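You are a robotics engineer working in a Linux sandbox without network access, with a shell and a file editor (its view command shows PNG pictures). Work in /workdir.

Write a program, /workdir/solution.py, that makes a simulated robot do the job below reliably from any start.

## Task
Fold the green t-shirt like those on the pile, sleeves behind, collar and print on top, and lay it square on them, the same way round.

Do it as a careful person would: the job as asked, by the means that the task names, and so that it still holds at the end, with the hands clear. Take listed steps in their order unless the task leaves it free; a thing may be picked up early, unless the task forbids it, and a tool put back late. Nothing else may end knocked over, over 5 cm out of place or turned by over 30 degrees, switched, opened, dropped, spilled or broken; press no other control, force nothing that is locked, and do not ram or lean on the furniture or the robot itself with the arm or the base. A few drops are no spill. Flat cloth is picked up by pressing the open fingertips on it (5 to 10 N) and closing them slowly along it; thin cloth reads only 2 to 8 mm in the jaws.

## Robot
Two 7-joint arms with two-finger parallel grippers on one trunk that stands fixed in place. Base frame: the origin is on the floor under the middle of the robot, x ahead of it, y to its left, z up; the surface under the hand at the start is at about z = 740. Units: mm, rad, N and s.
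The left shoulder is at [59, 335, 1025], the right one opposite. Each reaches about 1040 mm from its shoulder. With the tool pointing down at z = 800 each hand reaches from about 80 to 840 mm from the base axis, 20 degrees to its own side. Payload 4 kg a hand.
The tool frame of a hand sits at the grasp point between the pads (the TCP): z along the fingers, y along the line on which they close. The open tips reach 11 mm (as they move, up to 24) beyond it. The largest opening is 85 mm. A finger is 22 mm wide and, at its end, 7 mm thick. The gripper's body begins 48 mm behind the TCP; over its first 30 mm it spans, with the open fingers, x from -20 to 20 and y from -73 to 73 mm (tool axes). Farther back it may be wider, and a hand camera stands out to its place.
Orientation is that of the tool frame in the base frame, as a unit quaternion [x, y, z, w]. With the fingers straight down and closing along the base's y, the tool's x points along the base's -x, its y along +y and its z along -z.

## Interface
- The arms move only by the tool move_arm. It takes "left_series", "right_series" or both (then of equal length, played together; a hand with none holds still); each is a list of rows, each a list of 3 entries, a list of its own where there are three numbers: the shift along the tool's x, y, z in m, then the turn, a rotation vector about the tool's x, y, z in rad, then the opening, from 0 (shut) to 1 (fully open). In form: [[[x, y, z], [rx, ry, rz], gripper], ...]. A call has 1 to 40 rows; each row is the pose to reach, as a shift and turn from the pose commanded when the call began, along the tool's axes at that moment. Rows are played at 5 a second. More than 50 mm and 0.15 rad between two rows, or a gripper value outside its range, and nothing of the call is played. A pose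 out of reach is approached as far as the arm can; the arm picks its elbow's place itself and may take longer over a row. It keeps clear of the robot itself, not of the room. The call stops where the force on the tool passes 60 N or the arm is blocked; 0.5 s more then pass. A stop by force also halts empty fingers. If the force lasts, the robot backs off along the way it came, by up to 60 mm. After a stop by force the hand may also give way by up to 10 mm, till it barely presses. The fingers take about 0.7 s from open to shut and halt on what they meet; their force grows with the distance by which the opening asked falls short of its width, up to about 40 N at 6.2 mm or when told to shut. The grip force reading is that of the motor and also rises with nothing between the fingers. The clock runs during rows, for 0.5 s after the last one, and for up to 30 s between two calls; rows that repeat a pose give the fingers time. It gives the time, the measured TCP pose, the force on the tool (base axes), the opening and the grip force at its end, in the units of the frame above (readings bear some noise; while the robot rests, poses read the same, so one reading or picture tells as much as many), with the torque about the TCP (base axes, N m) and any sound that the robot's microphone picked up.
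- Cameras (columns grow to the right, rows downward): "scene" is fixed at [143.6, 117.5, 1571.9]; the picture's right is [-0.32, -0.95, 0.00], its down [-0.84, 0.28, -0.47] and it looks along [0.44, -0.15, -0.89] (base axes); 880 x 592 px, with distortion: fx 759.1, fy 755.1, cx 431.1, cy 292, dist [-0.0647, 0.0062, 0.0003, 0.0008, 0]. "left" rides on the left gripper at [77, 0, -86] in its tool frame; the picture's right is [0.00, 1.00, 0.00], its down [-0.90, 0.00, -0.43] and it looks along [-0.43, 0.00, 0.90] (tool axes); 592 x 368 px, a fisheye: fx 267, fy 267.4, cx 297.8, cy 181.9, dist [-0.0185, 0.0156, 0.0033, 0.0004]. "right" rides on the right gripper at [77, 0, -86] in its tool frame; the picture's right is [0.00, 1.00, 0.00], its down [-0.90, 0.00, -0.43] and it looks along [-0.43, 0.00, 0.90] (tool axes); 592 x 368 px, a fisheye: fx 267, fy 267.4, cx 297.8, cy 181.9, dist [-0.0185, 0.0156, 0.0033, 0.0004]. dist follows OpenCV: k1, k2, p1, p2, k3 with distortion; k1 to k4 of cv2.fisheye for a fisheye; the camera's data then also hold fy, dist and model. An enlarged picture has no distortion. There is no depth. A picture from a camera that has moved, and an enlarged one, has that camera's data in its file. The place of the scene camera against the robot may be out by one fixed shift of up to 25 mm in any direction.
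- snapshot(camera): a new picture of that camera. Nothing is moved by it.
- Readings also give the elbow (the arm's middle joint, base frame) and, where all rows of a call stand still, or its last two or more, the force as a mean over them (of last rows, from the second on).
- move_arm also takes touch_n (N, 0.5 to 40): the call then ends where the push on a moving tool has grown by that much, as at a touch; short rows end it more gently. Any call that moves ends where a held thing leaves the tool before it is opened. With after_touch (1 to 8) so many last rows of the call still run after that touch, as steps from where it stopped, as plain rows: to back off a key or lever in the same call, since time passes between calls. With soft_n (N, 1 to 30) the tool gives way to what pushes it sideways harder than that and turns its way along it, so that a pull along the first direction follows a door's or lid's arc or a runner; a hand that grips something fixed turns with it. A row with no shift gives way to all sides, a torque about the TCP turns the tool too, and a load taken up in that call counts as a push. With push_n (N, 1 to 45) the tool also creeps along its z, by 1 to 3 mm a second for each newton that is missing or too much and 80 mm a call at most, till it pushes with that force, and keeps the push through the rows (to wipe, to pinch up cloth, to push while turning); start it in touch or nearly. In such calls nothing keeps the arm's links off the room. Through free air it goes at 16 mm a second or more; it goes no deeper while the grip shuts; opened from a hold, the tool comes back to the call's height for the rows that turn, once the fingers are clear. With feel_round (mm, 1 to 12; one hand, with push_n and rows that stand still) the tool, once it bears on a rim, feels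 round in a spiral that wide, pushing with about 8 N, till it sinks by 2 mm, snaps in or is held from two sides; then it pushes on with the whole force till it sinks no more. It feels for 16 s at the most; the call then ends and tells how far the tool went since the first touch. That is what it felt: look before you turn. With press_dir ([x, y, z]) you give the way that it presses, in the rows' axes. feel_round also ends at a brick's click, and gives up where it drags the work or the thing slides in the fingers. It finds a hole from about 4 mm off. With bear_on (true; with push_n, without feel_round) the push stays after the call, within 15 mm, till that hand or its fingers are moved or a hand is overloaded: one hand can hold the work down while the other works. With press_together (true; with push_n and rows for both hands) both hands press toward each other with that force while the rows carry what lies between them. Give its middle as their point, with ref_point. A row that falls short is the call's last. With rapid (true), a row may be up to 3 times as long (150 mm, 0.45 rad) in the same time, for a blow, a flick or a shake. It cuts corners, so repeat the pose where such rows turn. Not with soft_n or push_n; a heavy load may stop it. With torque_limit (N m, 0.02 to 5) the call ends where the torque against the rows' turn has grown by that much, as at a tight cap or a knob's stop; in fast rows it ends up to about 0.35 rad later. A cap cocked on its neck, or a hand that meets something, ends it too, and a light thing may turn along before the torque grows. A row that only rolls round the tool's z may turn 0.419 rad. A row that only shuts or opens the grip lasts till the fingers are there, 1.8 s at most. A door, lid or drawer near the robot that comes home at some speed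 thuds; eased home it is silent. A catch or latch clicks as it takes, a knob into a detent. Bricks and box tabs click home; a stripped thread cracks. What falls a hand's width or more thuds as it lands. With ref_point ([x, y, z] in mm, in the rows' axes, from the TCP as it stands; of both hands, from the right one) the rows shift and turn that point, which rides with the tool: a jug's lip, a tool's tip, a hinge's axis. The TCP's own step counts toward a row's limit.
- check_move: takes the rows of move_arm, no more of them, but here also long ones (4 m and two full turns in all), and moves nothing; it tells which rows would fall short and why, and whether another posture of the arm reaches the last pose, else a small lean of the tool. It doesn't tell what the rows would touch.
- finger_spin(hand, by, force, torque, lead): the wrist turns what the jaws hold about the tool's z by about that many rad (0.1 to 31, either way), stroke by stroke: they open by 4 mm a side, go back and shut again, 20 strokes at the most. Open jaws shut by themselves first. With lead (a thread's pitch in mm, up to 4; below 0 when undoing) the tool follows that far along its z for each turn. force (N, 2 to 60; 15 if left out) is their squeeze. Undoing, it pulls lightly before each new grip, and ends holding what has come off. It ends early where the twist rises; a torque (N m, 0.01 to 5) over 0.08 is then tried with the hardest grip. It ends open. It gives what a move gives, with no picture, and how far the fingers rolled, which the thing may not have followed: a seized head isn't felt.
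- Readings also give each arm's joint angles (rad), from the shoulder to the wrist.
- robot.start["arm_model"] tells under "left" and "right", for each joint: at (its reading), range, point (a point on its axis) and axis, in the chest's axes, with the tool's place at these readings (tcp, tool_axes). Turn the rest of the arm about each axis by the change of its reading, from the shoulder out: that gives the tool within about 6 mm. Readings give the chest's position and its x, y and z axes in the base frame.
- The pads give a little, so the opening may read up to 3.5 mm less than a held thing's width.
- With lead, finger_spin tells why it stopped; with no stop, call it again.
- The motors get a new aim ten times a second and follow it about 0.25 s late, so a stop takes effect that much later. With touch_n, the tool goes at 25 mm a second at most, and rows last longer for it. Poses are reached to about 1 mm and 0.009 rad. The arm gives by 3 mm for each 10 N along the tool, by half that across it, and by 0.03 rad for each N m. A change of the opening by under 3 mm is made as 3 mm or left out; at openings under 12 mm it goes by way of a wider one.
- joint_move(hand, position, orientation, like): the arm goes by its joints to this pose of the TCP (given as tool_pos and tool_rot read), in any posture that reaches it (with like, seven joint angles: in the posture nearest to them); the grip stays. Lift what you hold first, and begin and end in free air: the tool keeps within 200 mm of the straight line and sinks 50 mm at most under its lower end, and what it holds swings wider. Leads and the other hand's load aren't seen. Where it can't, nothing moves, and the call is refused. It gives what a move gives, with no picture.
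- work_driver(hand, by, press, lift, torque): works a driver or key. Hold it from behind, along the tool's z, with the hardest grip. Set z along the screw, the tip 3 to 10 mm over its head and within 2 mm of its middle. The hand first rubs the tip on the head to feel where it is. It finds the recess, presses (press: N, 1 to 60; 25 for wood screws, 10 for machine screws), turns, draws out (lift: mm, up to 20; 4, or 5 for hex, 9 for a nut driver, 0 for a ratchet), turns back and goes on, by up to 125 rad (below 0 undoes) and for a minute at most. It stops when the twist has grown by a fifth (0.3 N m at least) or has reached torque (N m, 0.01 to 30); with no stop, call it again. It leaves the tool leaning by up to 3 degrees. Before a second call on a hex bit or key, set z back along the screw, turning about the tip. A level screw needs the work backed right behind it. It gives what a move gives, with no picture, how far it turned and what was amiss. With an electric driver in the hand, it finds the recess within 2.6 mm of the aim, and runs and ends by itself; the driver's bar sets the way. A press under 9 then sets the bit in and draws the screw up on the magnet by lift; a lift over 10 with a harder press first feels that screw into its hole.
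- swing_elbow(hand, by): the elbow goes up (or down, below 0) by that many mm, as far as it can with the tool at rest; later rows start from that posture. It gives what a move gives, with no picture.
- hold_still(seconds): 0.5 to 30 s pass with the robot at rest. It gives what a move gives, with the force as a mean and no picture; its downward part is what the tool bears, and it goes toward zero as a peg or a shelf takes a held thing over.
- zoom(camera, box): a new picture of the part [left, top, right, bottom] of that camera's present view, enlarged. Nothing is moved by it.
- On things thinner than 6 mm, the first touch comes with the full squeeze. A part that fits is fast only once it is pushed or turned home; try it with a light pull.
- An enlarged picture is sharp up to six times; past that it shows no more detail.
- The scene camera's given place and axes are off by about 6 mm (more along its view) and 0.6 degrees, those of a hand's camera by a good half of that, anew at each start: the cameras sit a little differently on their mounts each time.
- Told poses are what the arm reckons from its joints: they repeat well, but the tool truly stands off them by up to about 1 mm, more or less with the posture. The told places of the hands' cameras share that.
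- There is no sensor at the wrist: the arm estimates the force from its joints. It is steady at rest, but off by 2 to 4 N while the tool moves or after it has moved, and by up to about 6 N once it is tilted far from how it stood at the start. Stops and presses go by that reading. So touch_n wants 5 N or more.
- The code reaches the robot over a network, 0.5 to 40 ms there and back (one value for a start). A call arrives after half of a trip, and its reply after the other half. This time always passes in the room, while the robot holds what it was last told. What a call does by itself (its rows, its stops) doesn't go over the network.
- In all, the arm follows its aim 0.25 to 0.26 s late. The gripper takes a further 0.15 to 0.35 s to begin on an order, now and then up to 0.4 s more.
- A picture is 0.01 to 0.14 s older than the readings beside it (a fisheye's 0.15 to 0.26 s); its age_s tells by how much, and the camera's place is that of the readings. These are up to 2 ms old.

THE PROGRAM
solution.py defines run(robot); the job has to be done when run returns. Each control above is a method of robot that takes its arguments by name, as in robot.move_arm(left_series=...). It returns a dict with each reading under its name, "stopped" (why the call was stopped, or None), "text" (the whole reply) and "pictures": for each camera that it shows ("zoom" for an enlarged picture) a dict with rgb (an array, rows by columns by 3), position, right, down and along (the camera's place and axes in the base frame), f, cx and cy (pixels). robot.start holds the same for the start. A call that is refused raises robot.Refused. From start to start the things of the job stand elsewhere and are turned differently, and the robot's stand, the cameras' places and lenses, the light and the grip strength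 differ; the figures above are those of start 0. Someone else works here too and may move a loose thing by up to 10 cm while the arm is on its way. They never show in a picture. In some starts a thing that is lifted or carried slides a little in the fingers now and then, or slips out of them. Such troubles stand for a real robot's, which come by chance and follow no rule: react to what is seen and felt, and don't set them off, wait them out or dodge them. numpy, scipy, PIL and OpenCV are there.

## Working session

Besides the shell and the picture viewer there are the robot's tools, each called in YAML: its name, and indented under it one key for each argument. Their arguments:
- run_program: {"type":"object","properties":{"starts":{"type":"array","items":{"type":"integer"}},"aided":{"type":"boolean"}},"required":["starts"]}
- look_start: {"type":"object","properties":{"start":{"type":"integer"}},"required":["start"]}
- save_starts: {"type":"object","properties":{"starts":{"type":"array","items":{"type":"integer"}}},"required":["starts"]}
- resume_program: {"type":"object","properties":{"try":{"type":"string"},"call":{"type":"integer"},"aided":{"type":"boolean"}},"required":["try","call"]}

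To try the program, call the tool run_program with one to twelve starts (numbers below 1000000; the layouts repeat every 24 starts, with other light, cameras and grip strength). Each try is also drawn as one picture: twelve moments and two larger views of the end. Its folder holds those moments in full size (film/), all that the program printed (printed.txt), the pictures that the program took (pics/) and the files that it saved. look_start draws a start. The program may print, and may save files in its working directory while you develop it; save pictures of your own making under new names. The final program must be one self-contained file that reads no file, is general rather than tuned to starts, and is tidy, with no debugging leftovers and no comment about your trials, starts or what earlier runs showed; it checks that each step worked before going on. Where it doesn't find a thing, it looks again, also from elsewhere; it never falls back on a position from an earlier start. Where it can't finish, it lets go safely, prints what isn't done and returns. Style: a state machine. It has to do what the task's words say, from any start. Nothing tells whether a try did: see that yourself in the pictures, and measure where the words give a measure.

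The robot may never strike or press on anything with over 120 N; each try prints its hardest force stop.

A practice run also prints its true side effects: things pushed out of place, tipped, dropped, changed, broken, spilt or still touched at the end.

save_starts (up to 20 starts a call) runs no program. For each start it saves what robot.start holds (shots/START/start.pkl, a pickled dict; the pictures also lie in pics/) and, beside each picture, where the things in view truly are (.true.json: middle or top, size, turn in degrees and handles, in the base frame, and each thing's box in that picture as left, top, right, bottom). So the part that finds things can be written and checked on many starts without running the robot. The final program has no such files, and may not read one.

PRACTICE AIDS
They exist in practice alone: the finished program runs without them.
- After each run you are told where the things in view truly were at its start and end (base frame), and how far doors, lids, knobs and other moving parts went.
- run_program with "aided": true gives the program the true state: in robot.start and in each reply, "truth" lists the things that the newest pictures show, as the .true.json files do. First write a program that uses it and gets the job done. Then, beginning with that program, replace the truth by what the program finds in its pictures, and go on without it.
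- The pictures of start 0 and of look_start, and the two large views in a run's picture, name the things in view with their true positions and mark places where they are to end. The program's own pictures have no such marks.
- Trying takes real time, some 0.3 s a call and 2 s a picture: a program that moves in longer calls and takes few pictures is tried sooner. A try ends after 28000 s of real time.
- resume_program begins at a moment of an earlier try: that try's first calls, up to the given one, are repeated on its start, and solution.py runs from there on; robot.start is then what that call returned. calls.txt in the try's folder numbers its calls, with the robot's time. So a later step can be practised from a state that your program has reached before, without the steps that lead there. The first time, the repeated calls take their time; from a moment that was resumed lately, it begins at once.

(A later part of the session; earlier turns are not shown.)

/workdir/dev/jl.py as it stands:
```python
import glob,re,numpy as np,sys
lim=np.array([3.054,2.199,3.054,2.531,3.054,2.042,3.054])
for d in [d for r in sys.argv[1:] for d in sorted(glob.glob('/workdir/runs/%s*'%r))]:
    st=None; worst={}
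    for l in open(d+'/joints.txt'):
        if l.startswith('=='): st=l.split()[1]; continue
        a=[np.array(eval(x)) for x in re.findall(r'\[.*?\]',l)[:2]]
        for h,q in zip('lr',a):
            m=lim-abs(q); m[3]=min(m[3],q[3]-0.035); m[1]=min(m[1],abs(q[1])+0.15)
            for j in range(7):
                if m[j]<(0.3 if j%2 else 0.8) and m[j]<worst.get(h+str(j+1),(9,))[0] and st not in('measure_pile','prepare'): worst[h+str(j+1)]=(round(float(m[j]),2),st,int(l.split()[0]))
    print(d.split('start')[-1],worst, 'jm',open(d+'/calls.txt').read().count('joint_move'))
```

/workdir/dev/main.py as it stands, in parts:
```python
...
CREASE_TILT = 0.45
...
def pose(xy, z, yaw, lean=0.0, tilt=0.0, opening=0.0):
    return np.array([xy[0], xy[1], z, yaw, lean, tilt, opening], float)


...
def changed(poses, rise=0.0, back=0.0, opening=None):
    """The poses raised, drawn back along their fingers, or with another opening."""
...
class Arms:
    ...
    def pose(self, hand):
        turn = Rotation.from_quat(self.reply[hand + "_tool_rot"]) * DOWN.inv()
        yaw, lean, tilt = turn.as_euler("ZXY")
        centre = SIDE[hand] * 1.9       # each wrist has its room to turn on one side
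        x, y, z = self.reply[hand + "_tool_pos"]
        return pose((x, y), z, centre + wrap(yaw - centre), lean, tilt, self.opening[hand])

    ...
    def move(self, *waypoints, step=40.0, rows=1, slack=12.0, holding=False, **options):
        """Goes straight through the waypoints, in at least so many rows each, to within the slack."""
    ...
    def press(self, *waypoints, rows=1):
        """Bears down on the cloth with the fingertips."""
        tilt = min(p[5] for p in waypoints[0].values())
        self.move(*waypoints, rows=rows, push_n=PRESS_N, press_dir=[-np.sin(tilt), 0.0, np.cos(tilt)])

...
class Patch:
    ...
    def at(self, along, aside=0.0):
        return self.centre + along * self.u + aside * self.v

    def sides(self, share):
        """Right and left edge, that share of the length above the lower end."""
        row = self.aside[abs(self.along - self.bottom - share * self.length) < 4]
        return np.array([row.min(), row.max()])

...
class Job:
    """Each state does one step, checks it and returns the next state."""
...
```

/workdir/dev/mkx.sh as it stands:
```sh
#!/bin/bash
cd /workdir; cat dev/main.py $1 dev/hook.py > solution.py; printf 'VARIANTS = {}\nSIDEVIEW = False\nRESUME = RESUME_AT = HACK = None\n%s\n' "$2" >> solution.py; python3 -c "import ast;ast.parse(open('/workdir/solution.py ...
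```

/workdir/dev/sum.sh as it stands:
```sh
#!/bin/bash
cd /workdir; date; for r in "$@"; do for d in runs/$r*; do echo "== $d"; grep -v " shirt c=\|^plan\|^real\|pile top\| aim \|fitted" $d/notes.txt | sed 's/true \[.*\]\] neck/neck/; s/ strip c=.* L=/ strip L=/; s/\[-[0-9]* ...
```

run_program:
  starts: [3000,3011,3017,3020,3001,3015,3012,3013]
  aided: true

```text
start 3000: the program ran to its end; ended at 83 s after 46 calls; force stops 0; side effects: none; picture: runs/033_start3000/film.png
truly, at the start (base frame, mm): green t-shirt middle [532.0, -47.0, 742.0], its own corners (two of the hem, then the upper outer ends) [[297.0, 115.0, 742.0], [304.0, -218.0, 742.0], [652.0, -297.0, 742.0], [642.0, 208.0, 743.0]], the middle of its top edge [735.0, -43.0, 742.0], 100% lying open; folded green t-shirt middle [421.0, -449.0, 792.0], turned -90.0 degrees; folded green t-shirt middle [427.0, -455.0, 771.0], turned -89.0 degrees; folded green t-shirt middle [430.0, -451.0, 750.0], turned -91.0 degrees
truly, at the end (base frame, mm): green t-shirt middle [526.0, 39.0, 747.0], its own corners (two of the hem, then the upper outer ends) [[361.0, -121.0, 742.0], [402.0, -153.0, 742.0], [538.0, 153.0, 741.0], [644.0, 99.0, 751.0]], the middle of its top edge [656.0, 190.0, 742.0], 54% lying open
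The shirt has not been folded and laid on the pile: a move ended early (out of reach).

start 3011: the program ran to its end; ended at 93 s after 47 calls; force stops 0; side effects: none; picture: runs/033_start3011/film.png
truly, at the start (base frame, mm): green t-shirt middle [456.0, 51.0, 742.0], its own corners (two of the hem, then the upper outer ends) [[211.0, 197.0, 742.0], [239.0, -135.0, 742.0], [592.0, -191.0, 743.0], [549.0, 312.0, 743.0]], the middle of its top edge [658.0, 67.0, 742.0], 100% lying open; folded green t-shirt middle [371.0, -399.0, 792.0], turned -90.0 degrees; folded green t-shirt middle [377.0, -405.0, 771.0], turned -89.0 degrees; fusilli box middle [837.0, 480.0, 832.0], turned -99.0 degrees; folded green t-shirt middle [380.0, -401.0, 750.0], turned -91.0 degrees
truly, at the end (base frame, mm): green t-shirt middle [528.0, 40.0, 747.0], its own corners (two of the hem, then the upper outer ends) [[362.0, -124.0, 742.0], [407.0, -154.0, 742.0], [554.0, 154.0, 741.0], [643.0, 91.0, 749.0]], the middle of its top edge [652.0, 195.0, 742.0], 55% lying open
The shirt has not been folded and laid on the pile: a move ended early (out of reach).

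start 3017: the program ran to its end; ended at 95 s after 47 calls; force stops 0; side effects: none; picture: runs/033_start3017/film.png
truly, at the start (base frame, mm): green t-shirt middle [557.0, 126.0, 742.0], its own corners (two of the hem, then the upper outer ends) [[310.0, 268.0, 742.0], [343.0, -63.0, 742.0], [696.0, -114.0, 743.0], [646.0, 388.0, 743.0]], the middle of its top edge [759.0, 146.0, 742.0], 100% lying open; folded green t-shirt middle [421.0, -349.0, 792.0], turned -90.0 degrees; folded green t-shirt middle [427.0, -355.0, 771.0], turned -89.0 degrees; folded green t-shirt middle [430.0, -350.0, 750.0], turned -91.0 degrees
truly, at the end (base frame, mm): green t-shirt middle [571.0, 70.0, 747.0], its own corners (two of the hem, then the upper outer ends) [[389.0, -70.0, 742.0], [424.0, -107.0, 742.0], [606.0, 175.0, 741.0], [692.0, 109.0, 749.0]], the middle of its top edge [718.0, 204.0, 742.0], 54% lying open; folded green t-shirt middle [421.0, -349.0, 792.0], turned -90.0 degrees
The shirt has not been folded and laid on the pile: a move ended early (out of reach).

start 3020: the program ran to its end; ended at 83 s after 46 calls; force stops 0; side effects: none; picture: runs/033_start3020/film.png
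truly, at the start (base frame, mm): green t-shirt middle [505.0, 40.0, 742.0], its own corners (two of the hem, then the upper outer ends) [[240.0, 144.0, 742.0], [321.0, -179.0, 742.0], [678.0, -177.0, 743.0], [554.0, 312.0, 743.0]], the middle of its top edge [702.0, 89.0, 742.0], 100% lying open; folded green t-shirt middle [371.0, -399.0, 792.0], turned -90.0 degrees; folded green t-shirt middle [377.0, -405.0, 771.0], turned -89.0 degrees; folded green t-shirt middle [380.0, -401.0, 750.0], turned -91.0 degrees
truly, at the end (base frame, mm): green t-shirt middle [514.0, 43.0, 747.0], its own corners (two of the hem, then the upper outer ends) [[356.0, -121.0, 742.0], [397.0, -153.0, 742.0], [541.0, 156.0, 741.0], [624.0, 98.0, 750.0]], the middle of its top edge [638.0, 198.0, 742.0], 54% lying open
The shirt has not been folded and laid on the pile: a move ended early (out of reach).

start 3001: the program ran to its end; ended at 87 s after 45 calls; force stops 0; side effects: none; picture: runs/033_start3001/film.png
truly, at the start (base frame, mm): green t-shirt middle [513.0, 56.0, 742.0], its own corners (two of the hem, then the upper outer ends) [[284.0, 226.0, 742.0], [279.0, -107.0, 742.0], [624.0, -198.0, 743.0], [632.0, 307.0, 743.0]], the middle of its top edge [716.0, 53.0, 742.0], 100% lying open; folded green t-shirt middle [371.0, -399.0, 792.0], turned -90.0 degrees; folded green t-shirt middle [377.0, -405.0, 771.0], turned -89.0 degrees; folded green t-shirt middle [380.0, -400.0, 750.0], turned -91.0 degrees
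truly, at the end (base frame, mm): green t-shirt middle [516.0, 36.0, 746.0], its own corners (two of the hem, then the upper outer ends) [[350.0, -118.0, 742.0], [390.0, -153.0, 742.0], [531.0, 144.0, 741.0], [632.0, 90.0, 751.0]], the middle of its top edge [649.0, 183.0, 742.0], 54% lying open
The shirt has not been folded and laid on the pile: a move ended early (out of reach).

start 3015: the program ran to its end; ended at 88 s after 49 calls; force stops 0; side effects: none; picture: runs/033_start3015/film.png
truly, at the start (base frame, mm): green t-shirt middle [470.0, 64.0, 742.0], its own corners (two of the hem, then the upper outer ends) [[230.0, 217.0, 742.0], [248.0, -116.0, 742.0], [599.0, -182.0, 743.0], [571.0, 322.0, 743.0]], the middle of its top edge [673.0, 75.0, 742.0], 100% lying open; folded green t-shirt middle [371.0, -399.0, 792.0], turned -90.0 degrees; folded green t-shirt middle [377.0, -405.0, 771.0], turned -89.0 degrees; folded green t-shirt middle [380.0, -400.0, 750.0], turned -91.0 degrees
truly, at the end (base frame, mm): green t-shirt middle [504.0, 42.0, 747.0], its own corners (two of the hem, then the upper outer ends) [[328.0, -105.0, 742.0], [383.0, -154.0, 742.0], [520.0, 160.0, 741.0], [617.0, 96.0, 747.0]], the middle of its top edge [634.0, 191.0, 742.0], 54% lying open
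The shirt has not been folded and laid on the pile: a move ended early (out of reach).

start 3012: the program ran to its end; ended at 94 s after 47 calls; force stops 0; side effects: none; picture: runs/033_start3012/film.png
truly, at the start (base frame, mm): green t-shirt middle [548.0, 178.0, 742.0], its own corners (two of the hem, then the upper outer ends) [[343.0, 376.0, 742.0], [295.0, 47.0, 742.0], [625.0, -88.0, 743.0], [698.0, 411.0, 743.0]], the middle of its top edge [749.0, 149.0, 742.0], 100% lying open; folded green t-shirt middle [421.0, -299.0, 792.0], turned -90.0 degrees; folded green t-shirt middle [427.0, -305.0, 771.0], turned -89.0 degrees; folded green t-shirt middle [430.0, -301.0, 750.0], turned -91.0 degrees
truly, at the end (base frame, mm): green t-shirt middle [615.0, 97.0, 747.0], its own corners (two of the hem, then the upper outer ends) [[414.0, -13.0, 742.0], [446.0, -53.0, 742.0], [672.0, 193.0, 741.0], [736.0, 114.0, 752.0]], the middle of its top edge [777.0, 211.0, 742.0], 55% lying open; folded green t-shirt middle [421.0, -299.0, 792.0], turned -90.0 degrees; folded green t-shirt middle [430.0, -301.0, 750.0], turned -91.0 degrees; folded green t-shirt middle [427.0, -305.0, 771.0], turned -89.0 degrees
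The shirt has not been folded and laid on the pile: a move ended early (out of reach).

start 3013: the program ran to its end; ended at 103 s after 45 calls; force stops 0; side effects: none; picture: runs/033_start3013/film.png
truly, at the start (base frame, mm): green t-shirt middle [507.0, 91.0, 742.0], its own corners (two of the hem, then the upper outer ends) [[270.0, 250.0, 742.0], [282.0, -83.0, 742.0], [631.0, -157.0, 743.0], [613.0, 348.0, 743.0]], the middle of its top edge [710.0, 99.0, 742.0], 100% lying open; folded green t-shirt middle [421.0, -349.0, 792.0], turned -90.0 degrees; folded green t-shirt middle [427.0, -355.0, 771.0], turned -89.0 degrees; fusilli box middle [887.0, 530.0, 832.0], turned -99.0 degrees; folded green t-shirt middle [430.0, -350.0, 750.0], turned -91.0 degrees; penne box middle [895.0, 670.0, 832.0], turned -83.0 degrees
truly, at the end (base frame, mm): green t-shirt middle [570.0, 69.0, 747.0], its own corners (two of the hem, then the upper outer ends) [[393.0, -69.0, 742.0], [424.0, -103.0, 742.0], [608.0, 175.0, 741.0], [692.0, 105.0, 751.0]], the middle of its top edge [715.0, 205.0, 742.0], 54% lying open; folded green t-shirt middle [421.0, -349.0, 792.0], turned -90.0 degrees
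The shirt has not been folded and laid on the pile: a move ended early (out of reach).
```

```bash
cd /workdir; grep -h "reach" runs/033*/notes.txt | cut -c1-200 | head -30; grep -A22 "== crease_hem" runs/033_start3020/log.txt | cut -c1-170
```

```text
#42 None ['right hand out of reach, approached as far as the arm can: row 11 (row 11: joint 4 at its end (1 is at the shoulder); short by 21.0 mm and 0.0 rad)']
#42 crease_hem: TROUBLE a move ended early (out of reach)
#46 None ['right hand out of reach, approached as far as the arm can: row 2 (row 2: joint 4 at its end (1 is at the shoulder); short by 30.0 mm and 0.0 rad)']
#41 None ['right hand out of reach, approached as far as the arm can: row 1 (row 1: joint 4 at its end (1 is at the shoulder); short by 13.0 mm and 0.017 rad)']
#41 crease_hem: TROUBLE a move ended early (out of reach)
#45 None ['right hand out of reach, approached as far as the arm can: row 2 (row 2: joint 4 at its end (1 is at the shoulder); short by 24.0 mm and 0.0 rad)']
#43 None ['right hand out of reach, approached as far as the arm can: row 10 (row 10: joint 4 at its end (1 is at the shoulder); short by 9.0 mm and 0.0 rad)']
#43 crease_hem: TROUBLE a move ended early (out of reach)
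#47 None ['right hand out of reach, approached as far as the arm can: row 2 (row 2: joint 4 at its end (1 is at the shoulder); short by 30.0 mm and 0.0 rad)']
#43 None ['right hand out of reach, approached as far as the arm can: row 8 (row 8: joint 4 at its end (1 is at the shoulder); short by 18.0 mm and 0.0 rad)']
#43 crease_hem: TROUBLE a move ended early (out of reach)
#47 None ['right hand out of reach, approached as far as the arm can: row 2 (row 2: joint 4 at its end (1 is at the shoulder); short by 30.0 mm and 0.0 rad)']
#41 None ['right hand out of reach, approached as far as the arm can: row 9 (row 9: joint 4 at its end (1 is at the shoulder); short by 20.0 mm and 0.0 rad)']
#41 crease_hem: TROUBLE a move ended early (out of reach)
#45 None ['right hand out of reach, approached as far as the arm can: row 2 (row 2: joint 4 at its end (1 is at the shoulder); short by 30.0 mm and 0.0 rad)']
#45 None ['right hand out of reach, approached as far as the arm can: row 1 (row 1: joint 4 at its end (1 is at the shoulder); short by 15.0 mm and 0.0 rad)']
#45 crease_hem: TROUBLE a move ended early (out of reach)
#49 None ['right hand out of reach, approached as far as the arm can: row 2 (row 2: joint 4 at its end (1 is at the shoulder); short by 30.0 mm and 0.0 rad)']
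#43 None ['right hand out of reach, approached as far as the arm can: row 8 (row 8: joint 4 at its end (1 is at the shoulder); short by 5.0 mm and 0.0 rad)']
#43 crease_hem: TROUBLE a move ended early (out of reach)
#47 None ['right hand out of reach, approached as far as the arm can: row 2 (row 2: joint 4 at its end (1 is at the shoulder); short by 30.0 mm and 0.0 rad)']
#42 None ['right hand out of reach, approached as far as the arm can: row 11 (row 11: joint 4 at its end (1 is at the shoulder); short by 11.0 mm and 0.0 rad)']
#42 crease_hem: TROUBLE a move ended early (out of reach)
#46 None ['right hand out of reach, approached as far as the arm can: row 2 (row 2: joint 4 at its end (1 is at the shoulder); short by 40.0 mm and 0.0 rad)']
== crease_hem
32 t=64.6 real=447 stop=None l p=[340. -37. 838.] F=[-0.  1. -1.] w=85.1 g=0 | r p=[ 473. -143.  840.] F=[-0.  1.  2.] w=84.8 g=0 
33 t=66.6 real=452 stop=None l p=[341. -39. 763.] F=[-1. -0. -0.] w=85.1 g=0 | r p=[ 472. -142.  763.] F=[0. 2. 2.] w=84.8 g=0 
34 t=68.1 real=466 stop=None l p=[342. -39. 756.] F=[-1.  2.  9.] w=85.5 g=0 | r p=[ 472. -142.  757.] F=[-0.  1.  3.] w=84.8 g=0 
35 t=68.8 real=473 stop=None l p=[341. -37. 790.] F=[-2.  0. -1.] w=85.1 g=0 | r p=[ 473. -143.  794.] F=[-0.  1.  0.] w=84.8 g=0 
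36 t=70.2 real=479 stop=None l p=[358. -17. 763.] F=[ 0. -1.  1.] w=85.1 g=0 | r p=[ 489. -121.  763.] F=[-0.  1.  1.] w=84.8 g=0 
37 t=71.7 real=495 stop=None l p=[359. -18. 756.] F=[0. 1. 5.] w=85.5 g=0 | r p=[ 490. -121.  757.] F=[-1.  0.  7.] w=85.1 g=1 
38 t=72.4 real=504 stop=None l p=[359. -16. 790.] F=[ 0. -1. -1.] w=85.1 g=0 | r p=[ 489. -122.  791.] F=[1. 2. 2.] w=84.8 g=0 
39 t=73.7 real=510 stop=None l p=[376.   4. 764.] F=[ 0. -0.  0.] w=85.1 g=0 | r p=[ 508. -100.  763.] F=[0. 1. 1.] w=84.8 g=0 
40 t=75.2 real=524 stop=None l p=[376.   4. 756.] F=[-2.  0.  7.] w=85.1 g=1 | r p=[ 508. -100.  756.] F=[-0.  1.  6.] w=85.1 g=1 
41 t=76.0 real=532 stop=None l p=[376.   5. 791.] F=[ 0. -0. -2.] w=85.1 g=0 | r p=[ 506. -100.  792.] F=[0. 1. 1.] w=84.8 g=0 
42 t=79.0 real=537 stop=None l p=[502. 165. 792.] F=[-1. -2. -1.] w=85.1 g=0 | r p=[628.  50. 793.] F=[-1.  1.  1.] w=84.8 g=0 ['right hand out of reach, approached as fa
43 t=79.7 real=539 stop=None l p=[502. 165. 792.] F=[-1. -2. -1.] w=85.1 g=0 | r p=[629.  50. 793.] F=[-1.  1.  1.] w=84.8 g=0 
44 t=81.4 real=542 stop=None l p=[502. 165. 991.] F=[ 1.  1. -2.] w=85.1 g=0 | r p=[629.  50. 793.] F=[-0.  2.  2.] w=84.8 g=0 
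45 t=82.1 real=542 stop=None l p=[502. 165. 991.] F=[ 1.  1. -2.] w=85.1 g=0 | r p=[629.  50. 793.] F=[-0.  2.  2.] w=84.8 g=0 
46 t=83.2 real=544 stop=None l p=[502. 165. 991.] F=[ 1.  1. -1.] w=85.1 g=0 | r p=[627.  49. 832.] F=[-1. -0.  1.] w=84.8 g=0 ['right hand out of reach, approached as fa
```

```bash
cd /workdir && cat > dev/exp_cr.py <<'E'

_crease = Job.crease_hem
def crease_hem(self):
    _crease(self)
    strip, A = self.strip, self.arms
    spots = []
    for side in 1, 0:
        for share in SHOULDER:
            edge = strip.sides(share)[side] + (-8 if side else 8 + 20)
            spots.append({"left": pose(strip.at(strip.bottom + share * strip.length, edge), self.table + 25, strip.heading + np.pi / 2, 0, CREASE_TILT, 1.0)})
    A.move(changed(spots[0], rise=75))
    for spot in spots:
        A.move(changed(spot, rise=30), spot, step=20)
        A.press({"left": A.pose("left")}, rows=5)
        A.move(changed(spot, rise=30))
    A.move(changed(spot, rise=75))
    return self.measure_strip
Job.crease_hem = crease_hem
E
bash dev/mkx.sh dev/exp_cr.py 'SHOULDER=(0.72,0.79)'
```

```text
(no output)
```

run_program:
  starts: [3000,3011,3017,3020,3001,3015,3012,3013]
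  aided: true

```text
start 3000: the program ran to its end; ended at 188 s after 112 calls; force stops 0; side effects: none; picture: runs/034_start3000/film.png
truly, at the start (base frame, mm): green t-shirt middle [532.0, -47.0, 742.0], its own corners (two of the hem, then the upper outer ends) [[297.0, 115.0, 742.0], [304.0, -218.0, 742.0], [652.0, -297.0, 742.0], [642.0, 208.0, 743.0]], the middle of its top edge [735.0, -43.0, 742.0], 100% lying open; folded green t-shirt middle [421.0, -449.0, 792.0], turned -90.0 degrees; folded green t-shirt middle [427.0, -455.0, 771.0], turned -89.0 degrees; folded green t-shirt middle [430.0, -451.0, 750.0], turned -91.0 degrees
truly, at the end (base frame, mm): green t-shirt middle [412.0, -445.0, 816.0], its own corners (two of the hem, then the upper outer ends) [[507.0, -416.0, 813.0], [499.0, -474.0, 819.0], [442.0, -434.0, 820.0], [473.0, -472.0, 826.0]], the middle of its top edge [523.0, -454.0, 804.0], 27% lying open; folded green t-shirt middle [421.0, -449.0, 792.0], turned -90.0 degrees; folded green t-shirt middle [427.0, -455.0, 771.0], turned -89.0 degrees; folded green t-shirt middle [430.0, -451.0, 750.0], turned -91.0 degrees
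The shirt is folded and lies square on the pile.

start 3011: the program ran to its end; ended at 184 s after 103 calls; force stops 0; side effects: none; picture: runs/034_start3011/film.png
truly, at the start (base frame, mm): green t-shirt middle [456.0, 51.0, 742.0], its own corners (two of the hem, then the upper outer ends) [[211.0, 197.0, 742.0], [239.0, -135.0, 742.0], [592.0, -191.0, 743.0], [549.0, 312.0, 743.0]], the middle of its top edge [658.0, 67.0, 742.0], 100% lying open; folded green t-shirt middle [371.0, -399.0, 792.0], turned -90.0 degrees; folded green t-shirt middle [377.0, -405.0, 771.0], turned -89.0 degrees; fusilli box middle [837.0, 480.0, 832.0], turned -99.0 degrees; folded green t-shirt middle [380.0, -401.0, 750.0], turned -91.0 degrees
truly, at the end (base frame, mm): green t-shirt middle [364.0, -394.0, 815.0], its own corners (two of the hem, then the upper outer ends) [[461.0, -343.0, 807.0], [455.0, -398.0, 811.0], [407.0, -386.0, 818.0], [406.0, -443.0, 825.0]], the middle of its top edge [474.0, -399.0, 804.0], 28% lying open; folded green t-shirt middle [371.0, -399.0, 792.0], turned -90.0 degrees; folded green t-shirt middle [377.0, -405.0, 771.0], turned -89.0 degrees; folded green t-shirt middle [380.0, -401.0, 750.0], turned -91.0 degrees
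The shirt is folded and lies square on the pile.

start 3017: the program ran to its end; ended at 196 s after 110 calls; force stops 0; side effects: none; picture: runs/034_start3017/film.png
truly, at the start (base frame, mm): green t-shirt middle [557.0, 126.0, 742.0], its own corners (two of the hem, then the upper outer ends) [[310.0, 268.0, 742.0], [343.0, -63.0, 742.0], [696.0, -114.0, 743.0], [646.0, 388.0, 743.0]], the middle of its top edge [759.0, 146.0, 742.0], 100% lying open; folded green t-shirt middle [421.0, -349.0, 792.0], turned -90.0 degrees; folded green t-shirt middle [427.0, -355.0, 771.0], turned -89.0 degrees; folded green t-shirt middle [430.0, -350.0, 750.0], turned -91.0 degrees
truly, at the end (base frame, mm): green t-shirt middle [413.0, -343.0, 816.0], its own corners (two of the hem, then the upper outer ends) [[516.0, -313.0, 810.0], [505.0, -348.0, 811.0], [471.0, -324.0, 824.0], [457.0, -390.0, 830.0]], the middle of its top edge [521.0, -340.0, 804.0], 26% lying open; folded green t-shirt middle [421.0, -349.0, 792.0], turned -90.0 degrees; folded green t-shirt middle [427.0, -355.0, 771.0], turned -89.0 degrees; folded green t-shirt middle [430.0, -350.0, 750.0], turned -91.0 degrees
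The shirt is folded and lies square on the pile.

start 3020: the program ran to its end; ended at 193 s after 113 calls; force stops 0; side effects: none; picture: runs/034_start3020/film.png
truly, at the start (base frame, mm): green t-shirt middle [505.0, 40.0, 742.0], its own corners (two of the hem, then the upper outer ends) [[240.0, 144.0, 742.0], [321.0, -179.0, 742.0], [678.0, -177.0, 743.0], [554.0, 312.0, 743.0]], the middle of its top edge [702.0, 89.0, 742.0], 100% lying open; folded green t-shirt middle [371.0, -399.0, 792.0], turned -90.0 degrees; folded green t-shirt middle [377.0, -405.0, 771.0], turned -89.0 degrees; folded green t-shirt middle [380.0, -401.0, 750.0], turned -91.0 degrees
truly, at the end (base frame, mm): green t-shirt middle [362.0, -395.0, 815.0], its own corners (two of the hem, then the upper outer ends) [[462.0, -345.0, 809.0], [445.0, -414.0, 822.0], [414.0, -381.0, 818.0], [407.0, -439.0, 827.0]], the middle of its top edge [473.0, -397.0, 810.0], 27% lying open; folded green t-shirt middle [371.0, -399.0, 792.0], turned -90.0 degrees; folded green t-shirt middle [377.0, -405.0, 771.0], turned -89.0 degrees; folded green t-shirt middle [380.0, -401.0, 750.0], turned -91.0 degrees
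The shirt is folded and lies square on the pile.

start 3001: the program ran to its end; ended at 226 s after 132 calls; force stops 0; side effects: none; picture: runs/034_start3001/film.png
truly, at the start (base frame, mm): green t-shirt middle [513.0, 56.0, 742.0], its own corners (two of the hem, then the upper outer ends) [[284.0, 226.0, 742.0], [279.0, -107.0, 742.0], [624.0, -198.0, 743.0], [632.0, 307.0, 743.0]], the middle of its top edge [716.0, 53.0, 742.0], 100% lying open; folded green t-shirt middle [371.0, -399.0, 792.0], turned -90.0 degrees; folded green t-shirt middle [377.0, -405.0, 771.0], turned -89.0 degrees; folded green t-shirt middle [380.0, -400.0, 750.0], turned -91.0 degrees
truly, at the end (base frame, mm): green t-shirt middle [360.0, -395.0, 814.0], its own corners (two of the hem, then the upper outer ends) [[458.0, -341.0, 804.0], [450.0, -424.0, 811.0], [410.0, -387.0, 807.0], [404.0, -439.0, 829.0]], the middle of its top edge [476.0, -410.0, 804.0], 28% lying open; folded green t-shirt middle [369.0, -402.0, 792.0], turned -92.0 degrees; folded green t-shirt middle [377.0, -405.0, 771.0], turned -89.0 degrees; folded green t-shirt middle [380.0, -400.0, 750.0], turned -92.0 degrees
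The shirt is folded and lies square on the pile.

start 3015: the program ran to its end; ended at 183 s after 107 calls; force stops 0; side effects: none; picture: runs/034_start3015/film.png
truly, at the start (base frame, mm): green t-shirt middle [470.0, 64.0, 742.0], its own corners (two of the hem, then the upper outer ends) [[230.0, 217.0, 742.0], [248.0, -116.0, 742.0], [599.0, -182.0, 743.0], [571.0, 322.0, 743.0]], the middle of its top edge [673.0, 75.0, 742.0], 100% lying open; folded green t-shirt middle [371.0, -399.0, 792.0], turned -90.0 degrees; folded green t-shirt middle [377.0, -405.0, 771.0], turned -89.0 degrees; folded green t-shirt middle [380.0, -400.0, 750.0], turned -91.0 degrees
truly, at the end (base frame, mm): green t-shirt middle [357.0, -392.0, 816.0], its own corners (two of the hem, then the upper outer ends) [[451.0, -371.0, 809.0], [428.0, -407.0, 811.0], [406.0, -354.0, 821.0], [414.0, -435.0, 829.0]], the middle of its top edge [475.0, -398.0, 804.0], 27% lying open; folded green t-shirt middle [371.0, -395.0, 792.0], turned -90.0 degrees; folded green t-shirt middle [377.0, -401.0, 771.0], turned -89.0 degrees; folded green t-shirt middle [380.0, -397.0, 750.0], turned -91.0 degrees
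The shirt is folded and lies square on the pile.

start 3012: the program ran to its end; ended at 192 s after 110 calls; force stops 0; side effects: none; picture: runs/034_start3012/film.png
truly, at the start (base frame, mm): green t-shirt middle [548.0, 178.0, 742.0], its own corners (two of the hem, then the upper outer ends) [[343.0, 376.0, 742.0], [295.0, 47.0, 742.0], [625.0, -88.0, 743.0], [698.0, 411.0, 743.0]], the middle of its top edge [749.0, 149.0, 742.0], 100% lying open; folded green t-shirt middle [421.0, -299.0, 792.0], turned -90.0 degrees; folded green t-shirt middle [427.0, -305.0, 771.0], turned -89.0 degrees; folded green t-shirt middle [430.0, -301.0, 750.0], turned -91.0 degrees
truly, at the end (base frame, mm): green t-shirt middle [414.0, -294.0, 816.0], its own corners (two of the hem, then the upper outer ends) [[518.0, -256.0, 804.0], [481.0, -314.0, 826.0], [475.0, -277.0, 813.0], [461.0, -341.0, 832.0]], the middle of its top edge [523.0, -291.0, 806.0], 26% lying open; folded green t-shirt middle [421.0, -299.0, 792.0], turned -90.0 degrees; folded green t-shirt middle [427.0, -305.0, 771.0], turned -89.0 degrees; folded green t-shirt middle [430.0, -301.0, 750.0], turned -91.0 degrees
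The shirt is folded and lies square on the pile.

start 3013: the program ran to its end; ended at 191 s after 101 calls; force stops 0; side effects: none; picture: runs/034_start3013/film.png
truly, at the start (base frame, mm): green t-shirt middle [507.0, 91.0, 742.0], its own corners (two of the hem, then the upper outer ends) [[270.0, 250.0, 742.0], [282.0, -83.0, 742.0], [631.0, -157.0, 743.0], [613.0, 348.0, 743.0]], the middle of its top edge [710.0, 99.0, 742.0], 100% lying open; folded green t-shirt middle [421.0, -349.0, 792.0], turned -90.0 degrees; folded green t-shirt middle [427.0, -355.0, 771.0], turned -89.0 degrees; fusilli box middle [887.0, 530.0, 832.0], turned -99.0 degrees; folded green t-shirt middle [430.0, -350.0, 750.0], turned -91.0 degrees; penne box middle [895.0, 670.0, 832.0], turned -83.0 degrees
truly, at the end (base frame, mm): green t-shirt middle [410.0, -345.0, 815.0], its own corners (two of the hem, then the upper outer ends) [[518.0, -310.0, 807.0], [499.0, -373.0, 814.0], [465.0, -332.0, 814.0], [451.0, -394.0, 832.0]], the middle of its top edge [518.0, -349.0, 805.0], 26% lying open; folded green t-shirt middle [421.0, -349.0, 792.0], turned -90.0 degrees; folded green t-shirt middle [430.0, -350.0, 750.0], turned -91.0 degrees
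The shirt is folded and lies square on the pile.
```

```bash
cd /workdir && bash dev/sum.sh 034 | grep -v "hang\|^mounts" | sed 's/ hem \[.* top / top /'; python3 dev/meas.py 034; python3 dev/jl.py 034
```

```text
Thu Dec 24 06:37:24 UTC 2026
== runs/034_start3000
#31 strip L=437 asym=2.6 emb=[111,0] sides=[[-90,91],[-91,91],[-93,90],[-91,92],[-86,93]] top 767
#60 strip L=437 asym=2.6 emb=[112,0] sides=[[-91,93],[-93,93],[-94,91],[-91,90],[-83,91]] top 763
#81 top00 edges=[1,-10,9,11] off=[3,-5] h=1.0 asym=2.7 fill=0.833 sides=[[-86,86],[-91,91],[-98,97],[-96,102]] top 844
#102 top10 edges=[0,-6,1,7] off=[5,-7] h=0.6 asym=2.4 fill=0.872 sides=[[-89,86],[-90,90],[-95,95],[-94,99]] top 838
#112 top11 edges=[0,-1,4,4] off=[5,-7] h=1.7 asym=2.8 fill=0.879 sides=[[-88,86],[-89,89],[-91,92],[-85,95]] top 839
== runs/034_start3001
#28 strip L=437 asym=3.0 emb=[113,-2] sides=[[-90,94],[-93,91],[-94,91],[-91,91],[-84,91]] top 765
#58 strip L=437 asym=3.4 emb=[114,-4] sides=[[-93,96],[-95,94],[-96,92],[-90,90],[-82,91]] top 762
#79 top00 edges=[0,1,5,8] off=[-1,-5] h=2.2 asym=2.9 fill=0.876 sides=[[-87,88],[-88,96],[-90,99],[-85,97]] top 848
#100 top10 edges=[-1,1,5,10] off=[5,-9] h=2.4 asym=3.0 fill=0.883 sides=[[-87,89],[-88,95],[-90,100],[-88,101]] top 838
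#107 top11 edges=[-5,-8,3,-1] off=[1,-17] h=-1.4 asym=2.8 fill=0.885 sides=[[-91,86],[-94,87],[-98,90],[-97,87]] top 838
#132 top21 edges=[-4,1,5,3] off=[5,-6] h=-1.0 asym=3.2 fill=0.903 sides=[[-87,94],[-88,91],[-90,94],[-88,93]] top 836
== runs/034_start3011
#32 strip L=436 asym=2.3 emb=[111,1] sides=[[-91,93],[-92,92],[-93,91],[-92,91],[-86,92]] top 765
#61 strip L=433 asym=2.4 emb=[112,0] sides=[[-92,94],[-94,93],[-94,91],[-91,90],[-85,93]] top 762
#82 top00 edges=[3,-4,5,10] off=[5,-3] h=2.0 asym=1.9 fill=0.871 sides=[[-86,86],[-92,94],[-94,100],[-91,99]] top 840
#103 top10 edges=[3,-4,3,6] off=[5,-3] h=1.2 asym=2.3 fill=0.891 sides=[[-88,86],[-91,92],[-94,95],[-85,96]] top 836
== runs/034_start3012
#32 strip L=433 asym=2.5 emb=[114,3] sides=[[-88,88],[-89,89],[-90,89],[-89,88],[-82,89]] top 767
#61 strip L=430 asym=3.6 emb=[113,1] sides=[[-89,92],[-91,90],[-92,89],[-89,89],[-79,92]] top 763
#82 top00 edges=[2,3,4,13] off=[5,2] h=3.6 asym=2.9 fill=0.854 sides=[[-85,86],[-87,90],[-85,100],[-81,103]] top 841
#103 top10 edges=[2,2,4,10] off=[4,1] h=2.9 asym=2.9 fill=0.859 sides=[[-85,86],[-88,90],[-86,97],[-80,100]] top 838
#110 top11 edges=[2,2,4,4] off=[4,1] h=2.4 asym=2.4 fill=0.882 sides=[[-85,86],[-88,89],[-87,94],[-81,95]] top 838
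== runs/034_start3013
#30 strip L=435 asym=2.7 emb=[113,0] sides=[[-88,90],[-90,90],[-92,89],[-89,88],[-85,89]] top 768
#59 strip L=432 asym=3.1 emb=[113,0] sides=[[-90,92],[-93,91],[-94,91],[-88,89],[-80,89]] top 763
#80 top00 edges=[2,1,1,4] off=[0,-6] h=1.3 asym=2.4 fill=0.905 sides=[[-88,88],[-88,88],[-89,94],[-85,95]] top 841
#101 top10 edges=[1,1,0,5] off=[0,-6] h=2.3 asym=3.6 fill=0.892 sides=[[-89,89],[-88,88],[-83,95],[-83,96]] top 838
== runs/034_start3015
#31 strip L=438 asym=2.8 emb=[114,0] sides=[[-89,91],[-91,91],[-93,91],[-90,91],[-85,93]] top 767
#61 strip L=434 asym=3.2 emb=[114,-1] sides=[[-90,94],[-93,91],[-94,92],[-90,89],[-83,92]] top 764
#82 top00 edges=[-6,-2,2,0] off=[4,-11] h=-0.9 asym=2.3 fill=0.898 sides=[[-88,87],[-90,87],[-92,88],[-93,92]] top 839
#107 top10 edges=[-4,6,2,6] off=[7,-2] h=-0.9 asym=2.7 fill=0.907 sides=[[-84,93],[-84,90],[-84,95],[-80,97]] top 838
== runs/034_start3017
#32 strip L=437 asym=2.5 emb=[112,0] sides=[[-88,89],[-90,90],[-91,90],[-91,89],[-86,93]] top 765
#61 strip L=436 asym=3.8 emb=[111,0] sides=[[-88,92],[-91,91],[-93,91],[-89,88],[-84,93]] top 763
#82 top00 edges=[2,-3,4,10] off=[3,3] h=1.8 asym=2.9 fill=0.858 sides=[[-84,87],[-89,91],[-93,99],[-85,100]] top 839
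#103 top10 edges=[0,4,4,10] off=[2,4] h=2.2 asym=2.4 fill=0.873 sides=[[-86,89],[-86,90],[-86,97],[-83,101]] top 837
#110 top11 edges=[0,3,4,4] off=[2,4] h=1.4 asym=2.3 fill=0.888 sides=[[-86,89],[-87,90],[-86,93],[-82,96]] top 838
== runs/034_start3020
#31 strip L=438 asym=2.0 emb=[111,2] sides=[[-90,90],[-91,91],[-93,93],[-93,92],[-88,92]] top 765
#61 strip L=433 asym=2.4 emb=[111,1] sides=[[-92,93],[-94,93],[-94,94],[-92,91],[-87,95]] top 762
#82 top00 edges=[2,-13,0,11] off=[5,-2] h=0.5 asym=2.6 fill=0.857 sides=[[-88,87],[-96,91],[-103,99],[-97,101]] top 841
#103 top10 edges=[2,-7,-4,7] off=[5,-3] h=0.8 asym=2.2 fill=0.885 sides=[[-88,88],[-94,92],[-98,98],[-94,98]] top 834
#113 top11 edges=[2,-2,-3,4] off=[5,-3] h=1.8 asym=2.4 fill=0.908 sides=[[-88,88],[-93,92],[-91,94],[-84,95]] top 836
034_start3000 edges [1 0 4 5] dsize [3 5] print [ 5 -6] turn 1.6 fill 0.90 beyond box 5 hull 9
034_start3001 edges [-4  1  5  3] dsize [9 2] print [ 5 -6] turn -0.3 fill 0.91 beyond box 5 hull 8
034_start3011 edges [ 4 -4  3  5] dsize [-1  9] print [ 5 -3] turn 1.1 fill 0.89 beyond box 5 hull 6
034_start3012 edges [2 1 3 4] dsize [1 2] print [4 1] turn 2.6 fill 0.91 beyond box 4 hull 5
034_start3013 edges [1 1 0 5] dsize [-1  4] print [ 0 -6] turn 2.0 fill 0.90 beyond box 5 hull 8
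034_start3015 edges [-4  6  2  6] dsize [6 0] print [ 6 -2] turn -1.0 fill 0.91 beyond box 6 hull 13
034_start3017 edges [0 4 3 6] dsize [3 2] print [2 4] turn 1.6 fill 0.90 beyond box 6 hull 6
034_start3020 edges [ 3 -2 -3  4] dsize [-6  6] print [ 5 -2] turn 2.3 fill 0.91 beyond box 4 hull 6
3000 {'l4': (0.19, 'pinch_middle', 61)} jm 0
3001 {'r2': (0.29, 'fold_sides', 21), 'l7': (0.57, 'crease_hem', 31), 'l4': (0.14, 'pinch_middle', 59), 'l5': (0.21, 'measure_strip', 55)} jm 1
3011 {'l4': (0.18, 'pinch_middle', 62), 'r7': (0.75, 'lay', 78)} jm 1
3012 {'r4': (-0.02, 'measure_strip', 59), 'r6': (0.1, 'measure_strip', 59), 'l4': (0.29, 'crease_hem', 34)} jm 1
3013 {'l7': (0.72, 'measure_strip', 26), 'l5': (0.3, 'measure_strip', 27), 'l4': (0.26, 'crease_hem', 32), 'r7': (0.49, 'lay', 75)} jm 2
3015 {'l7': (0.74, 'crease_hem', 37), 'l4': (0.14, 'pinch_middle', 62), 'l5': (0.29, 'measure_strip', 58)} jm 1
3017 {'l5': (0.08, 'measure_strip', 29), 'l4': (0.26, 'crease_hem', 35), 'r7': (0.58, 'lay', 76)} jm 1
3020 {'r2': (0.27, 'fold_sides', 24), 'l4': (0.13, 'pinch_middle', 62), 'l5': (0.42, 'measure_strip', 58), 'l2': (0.29, 'carry', 70), 'r7': (0.59, 'lay', 78)} jm 1
```

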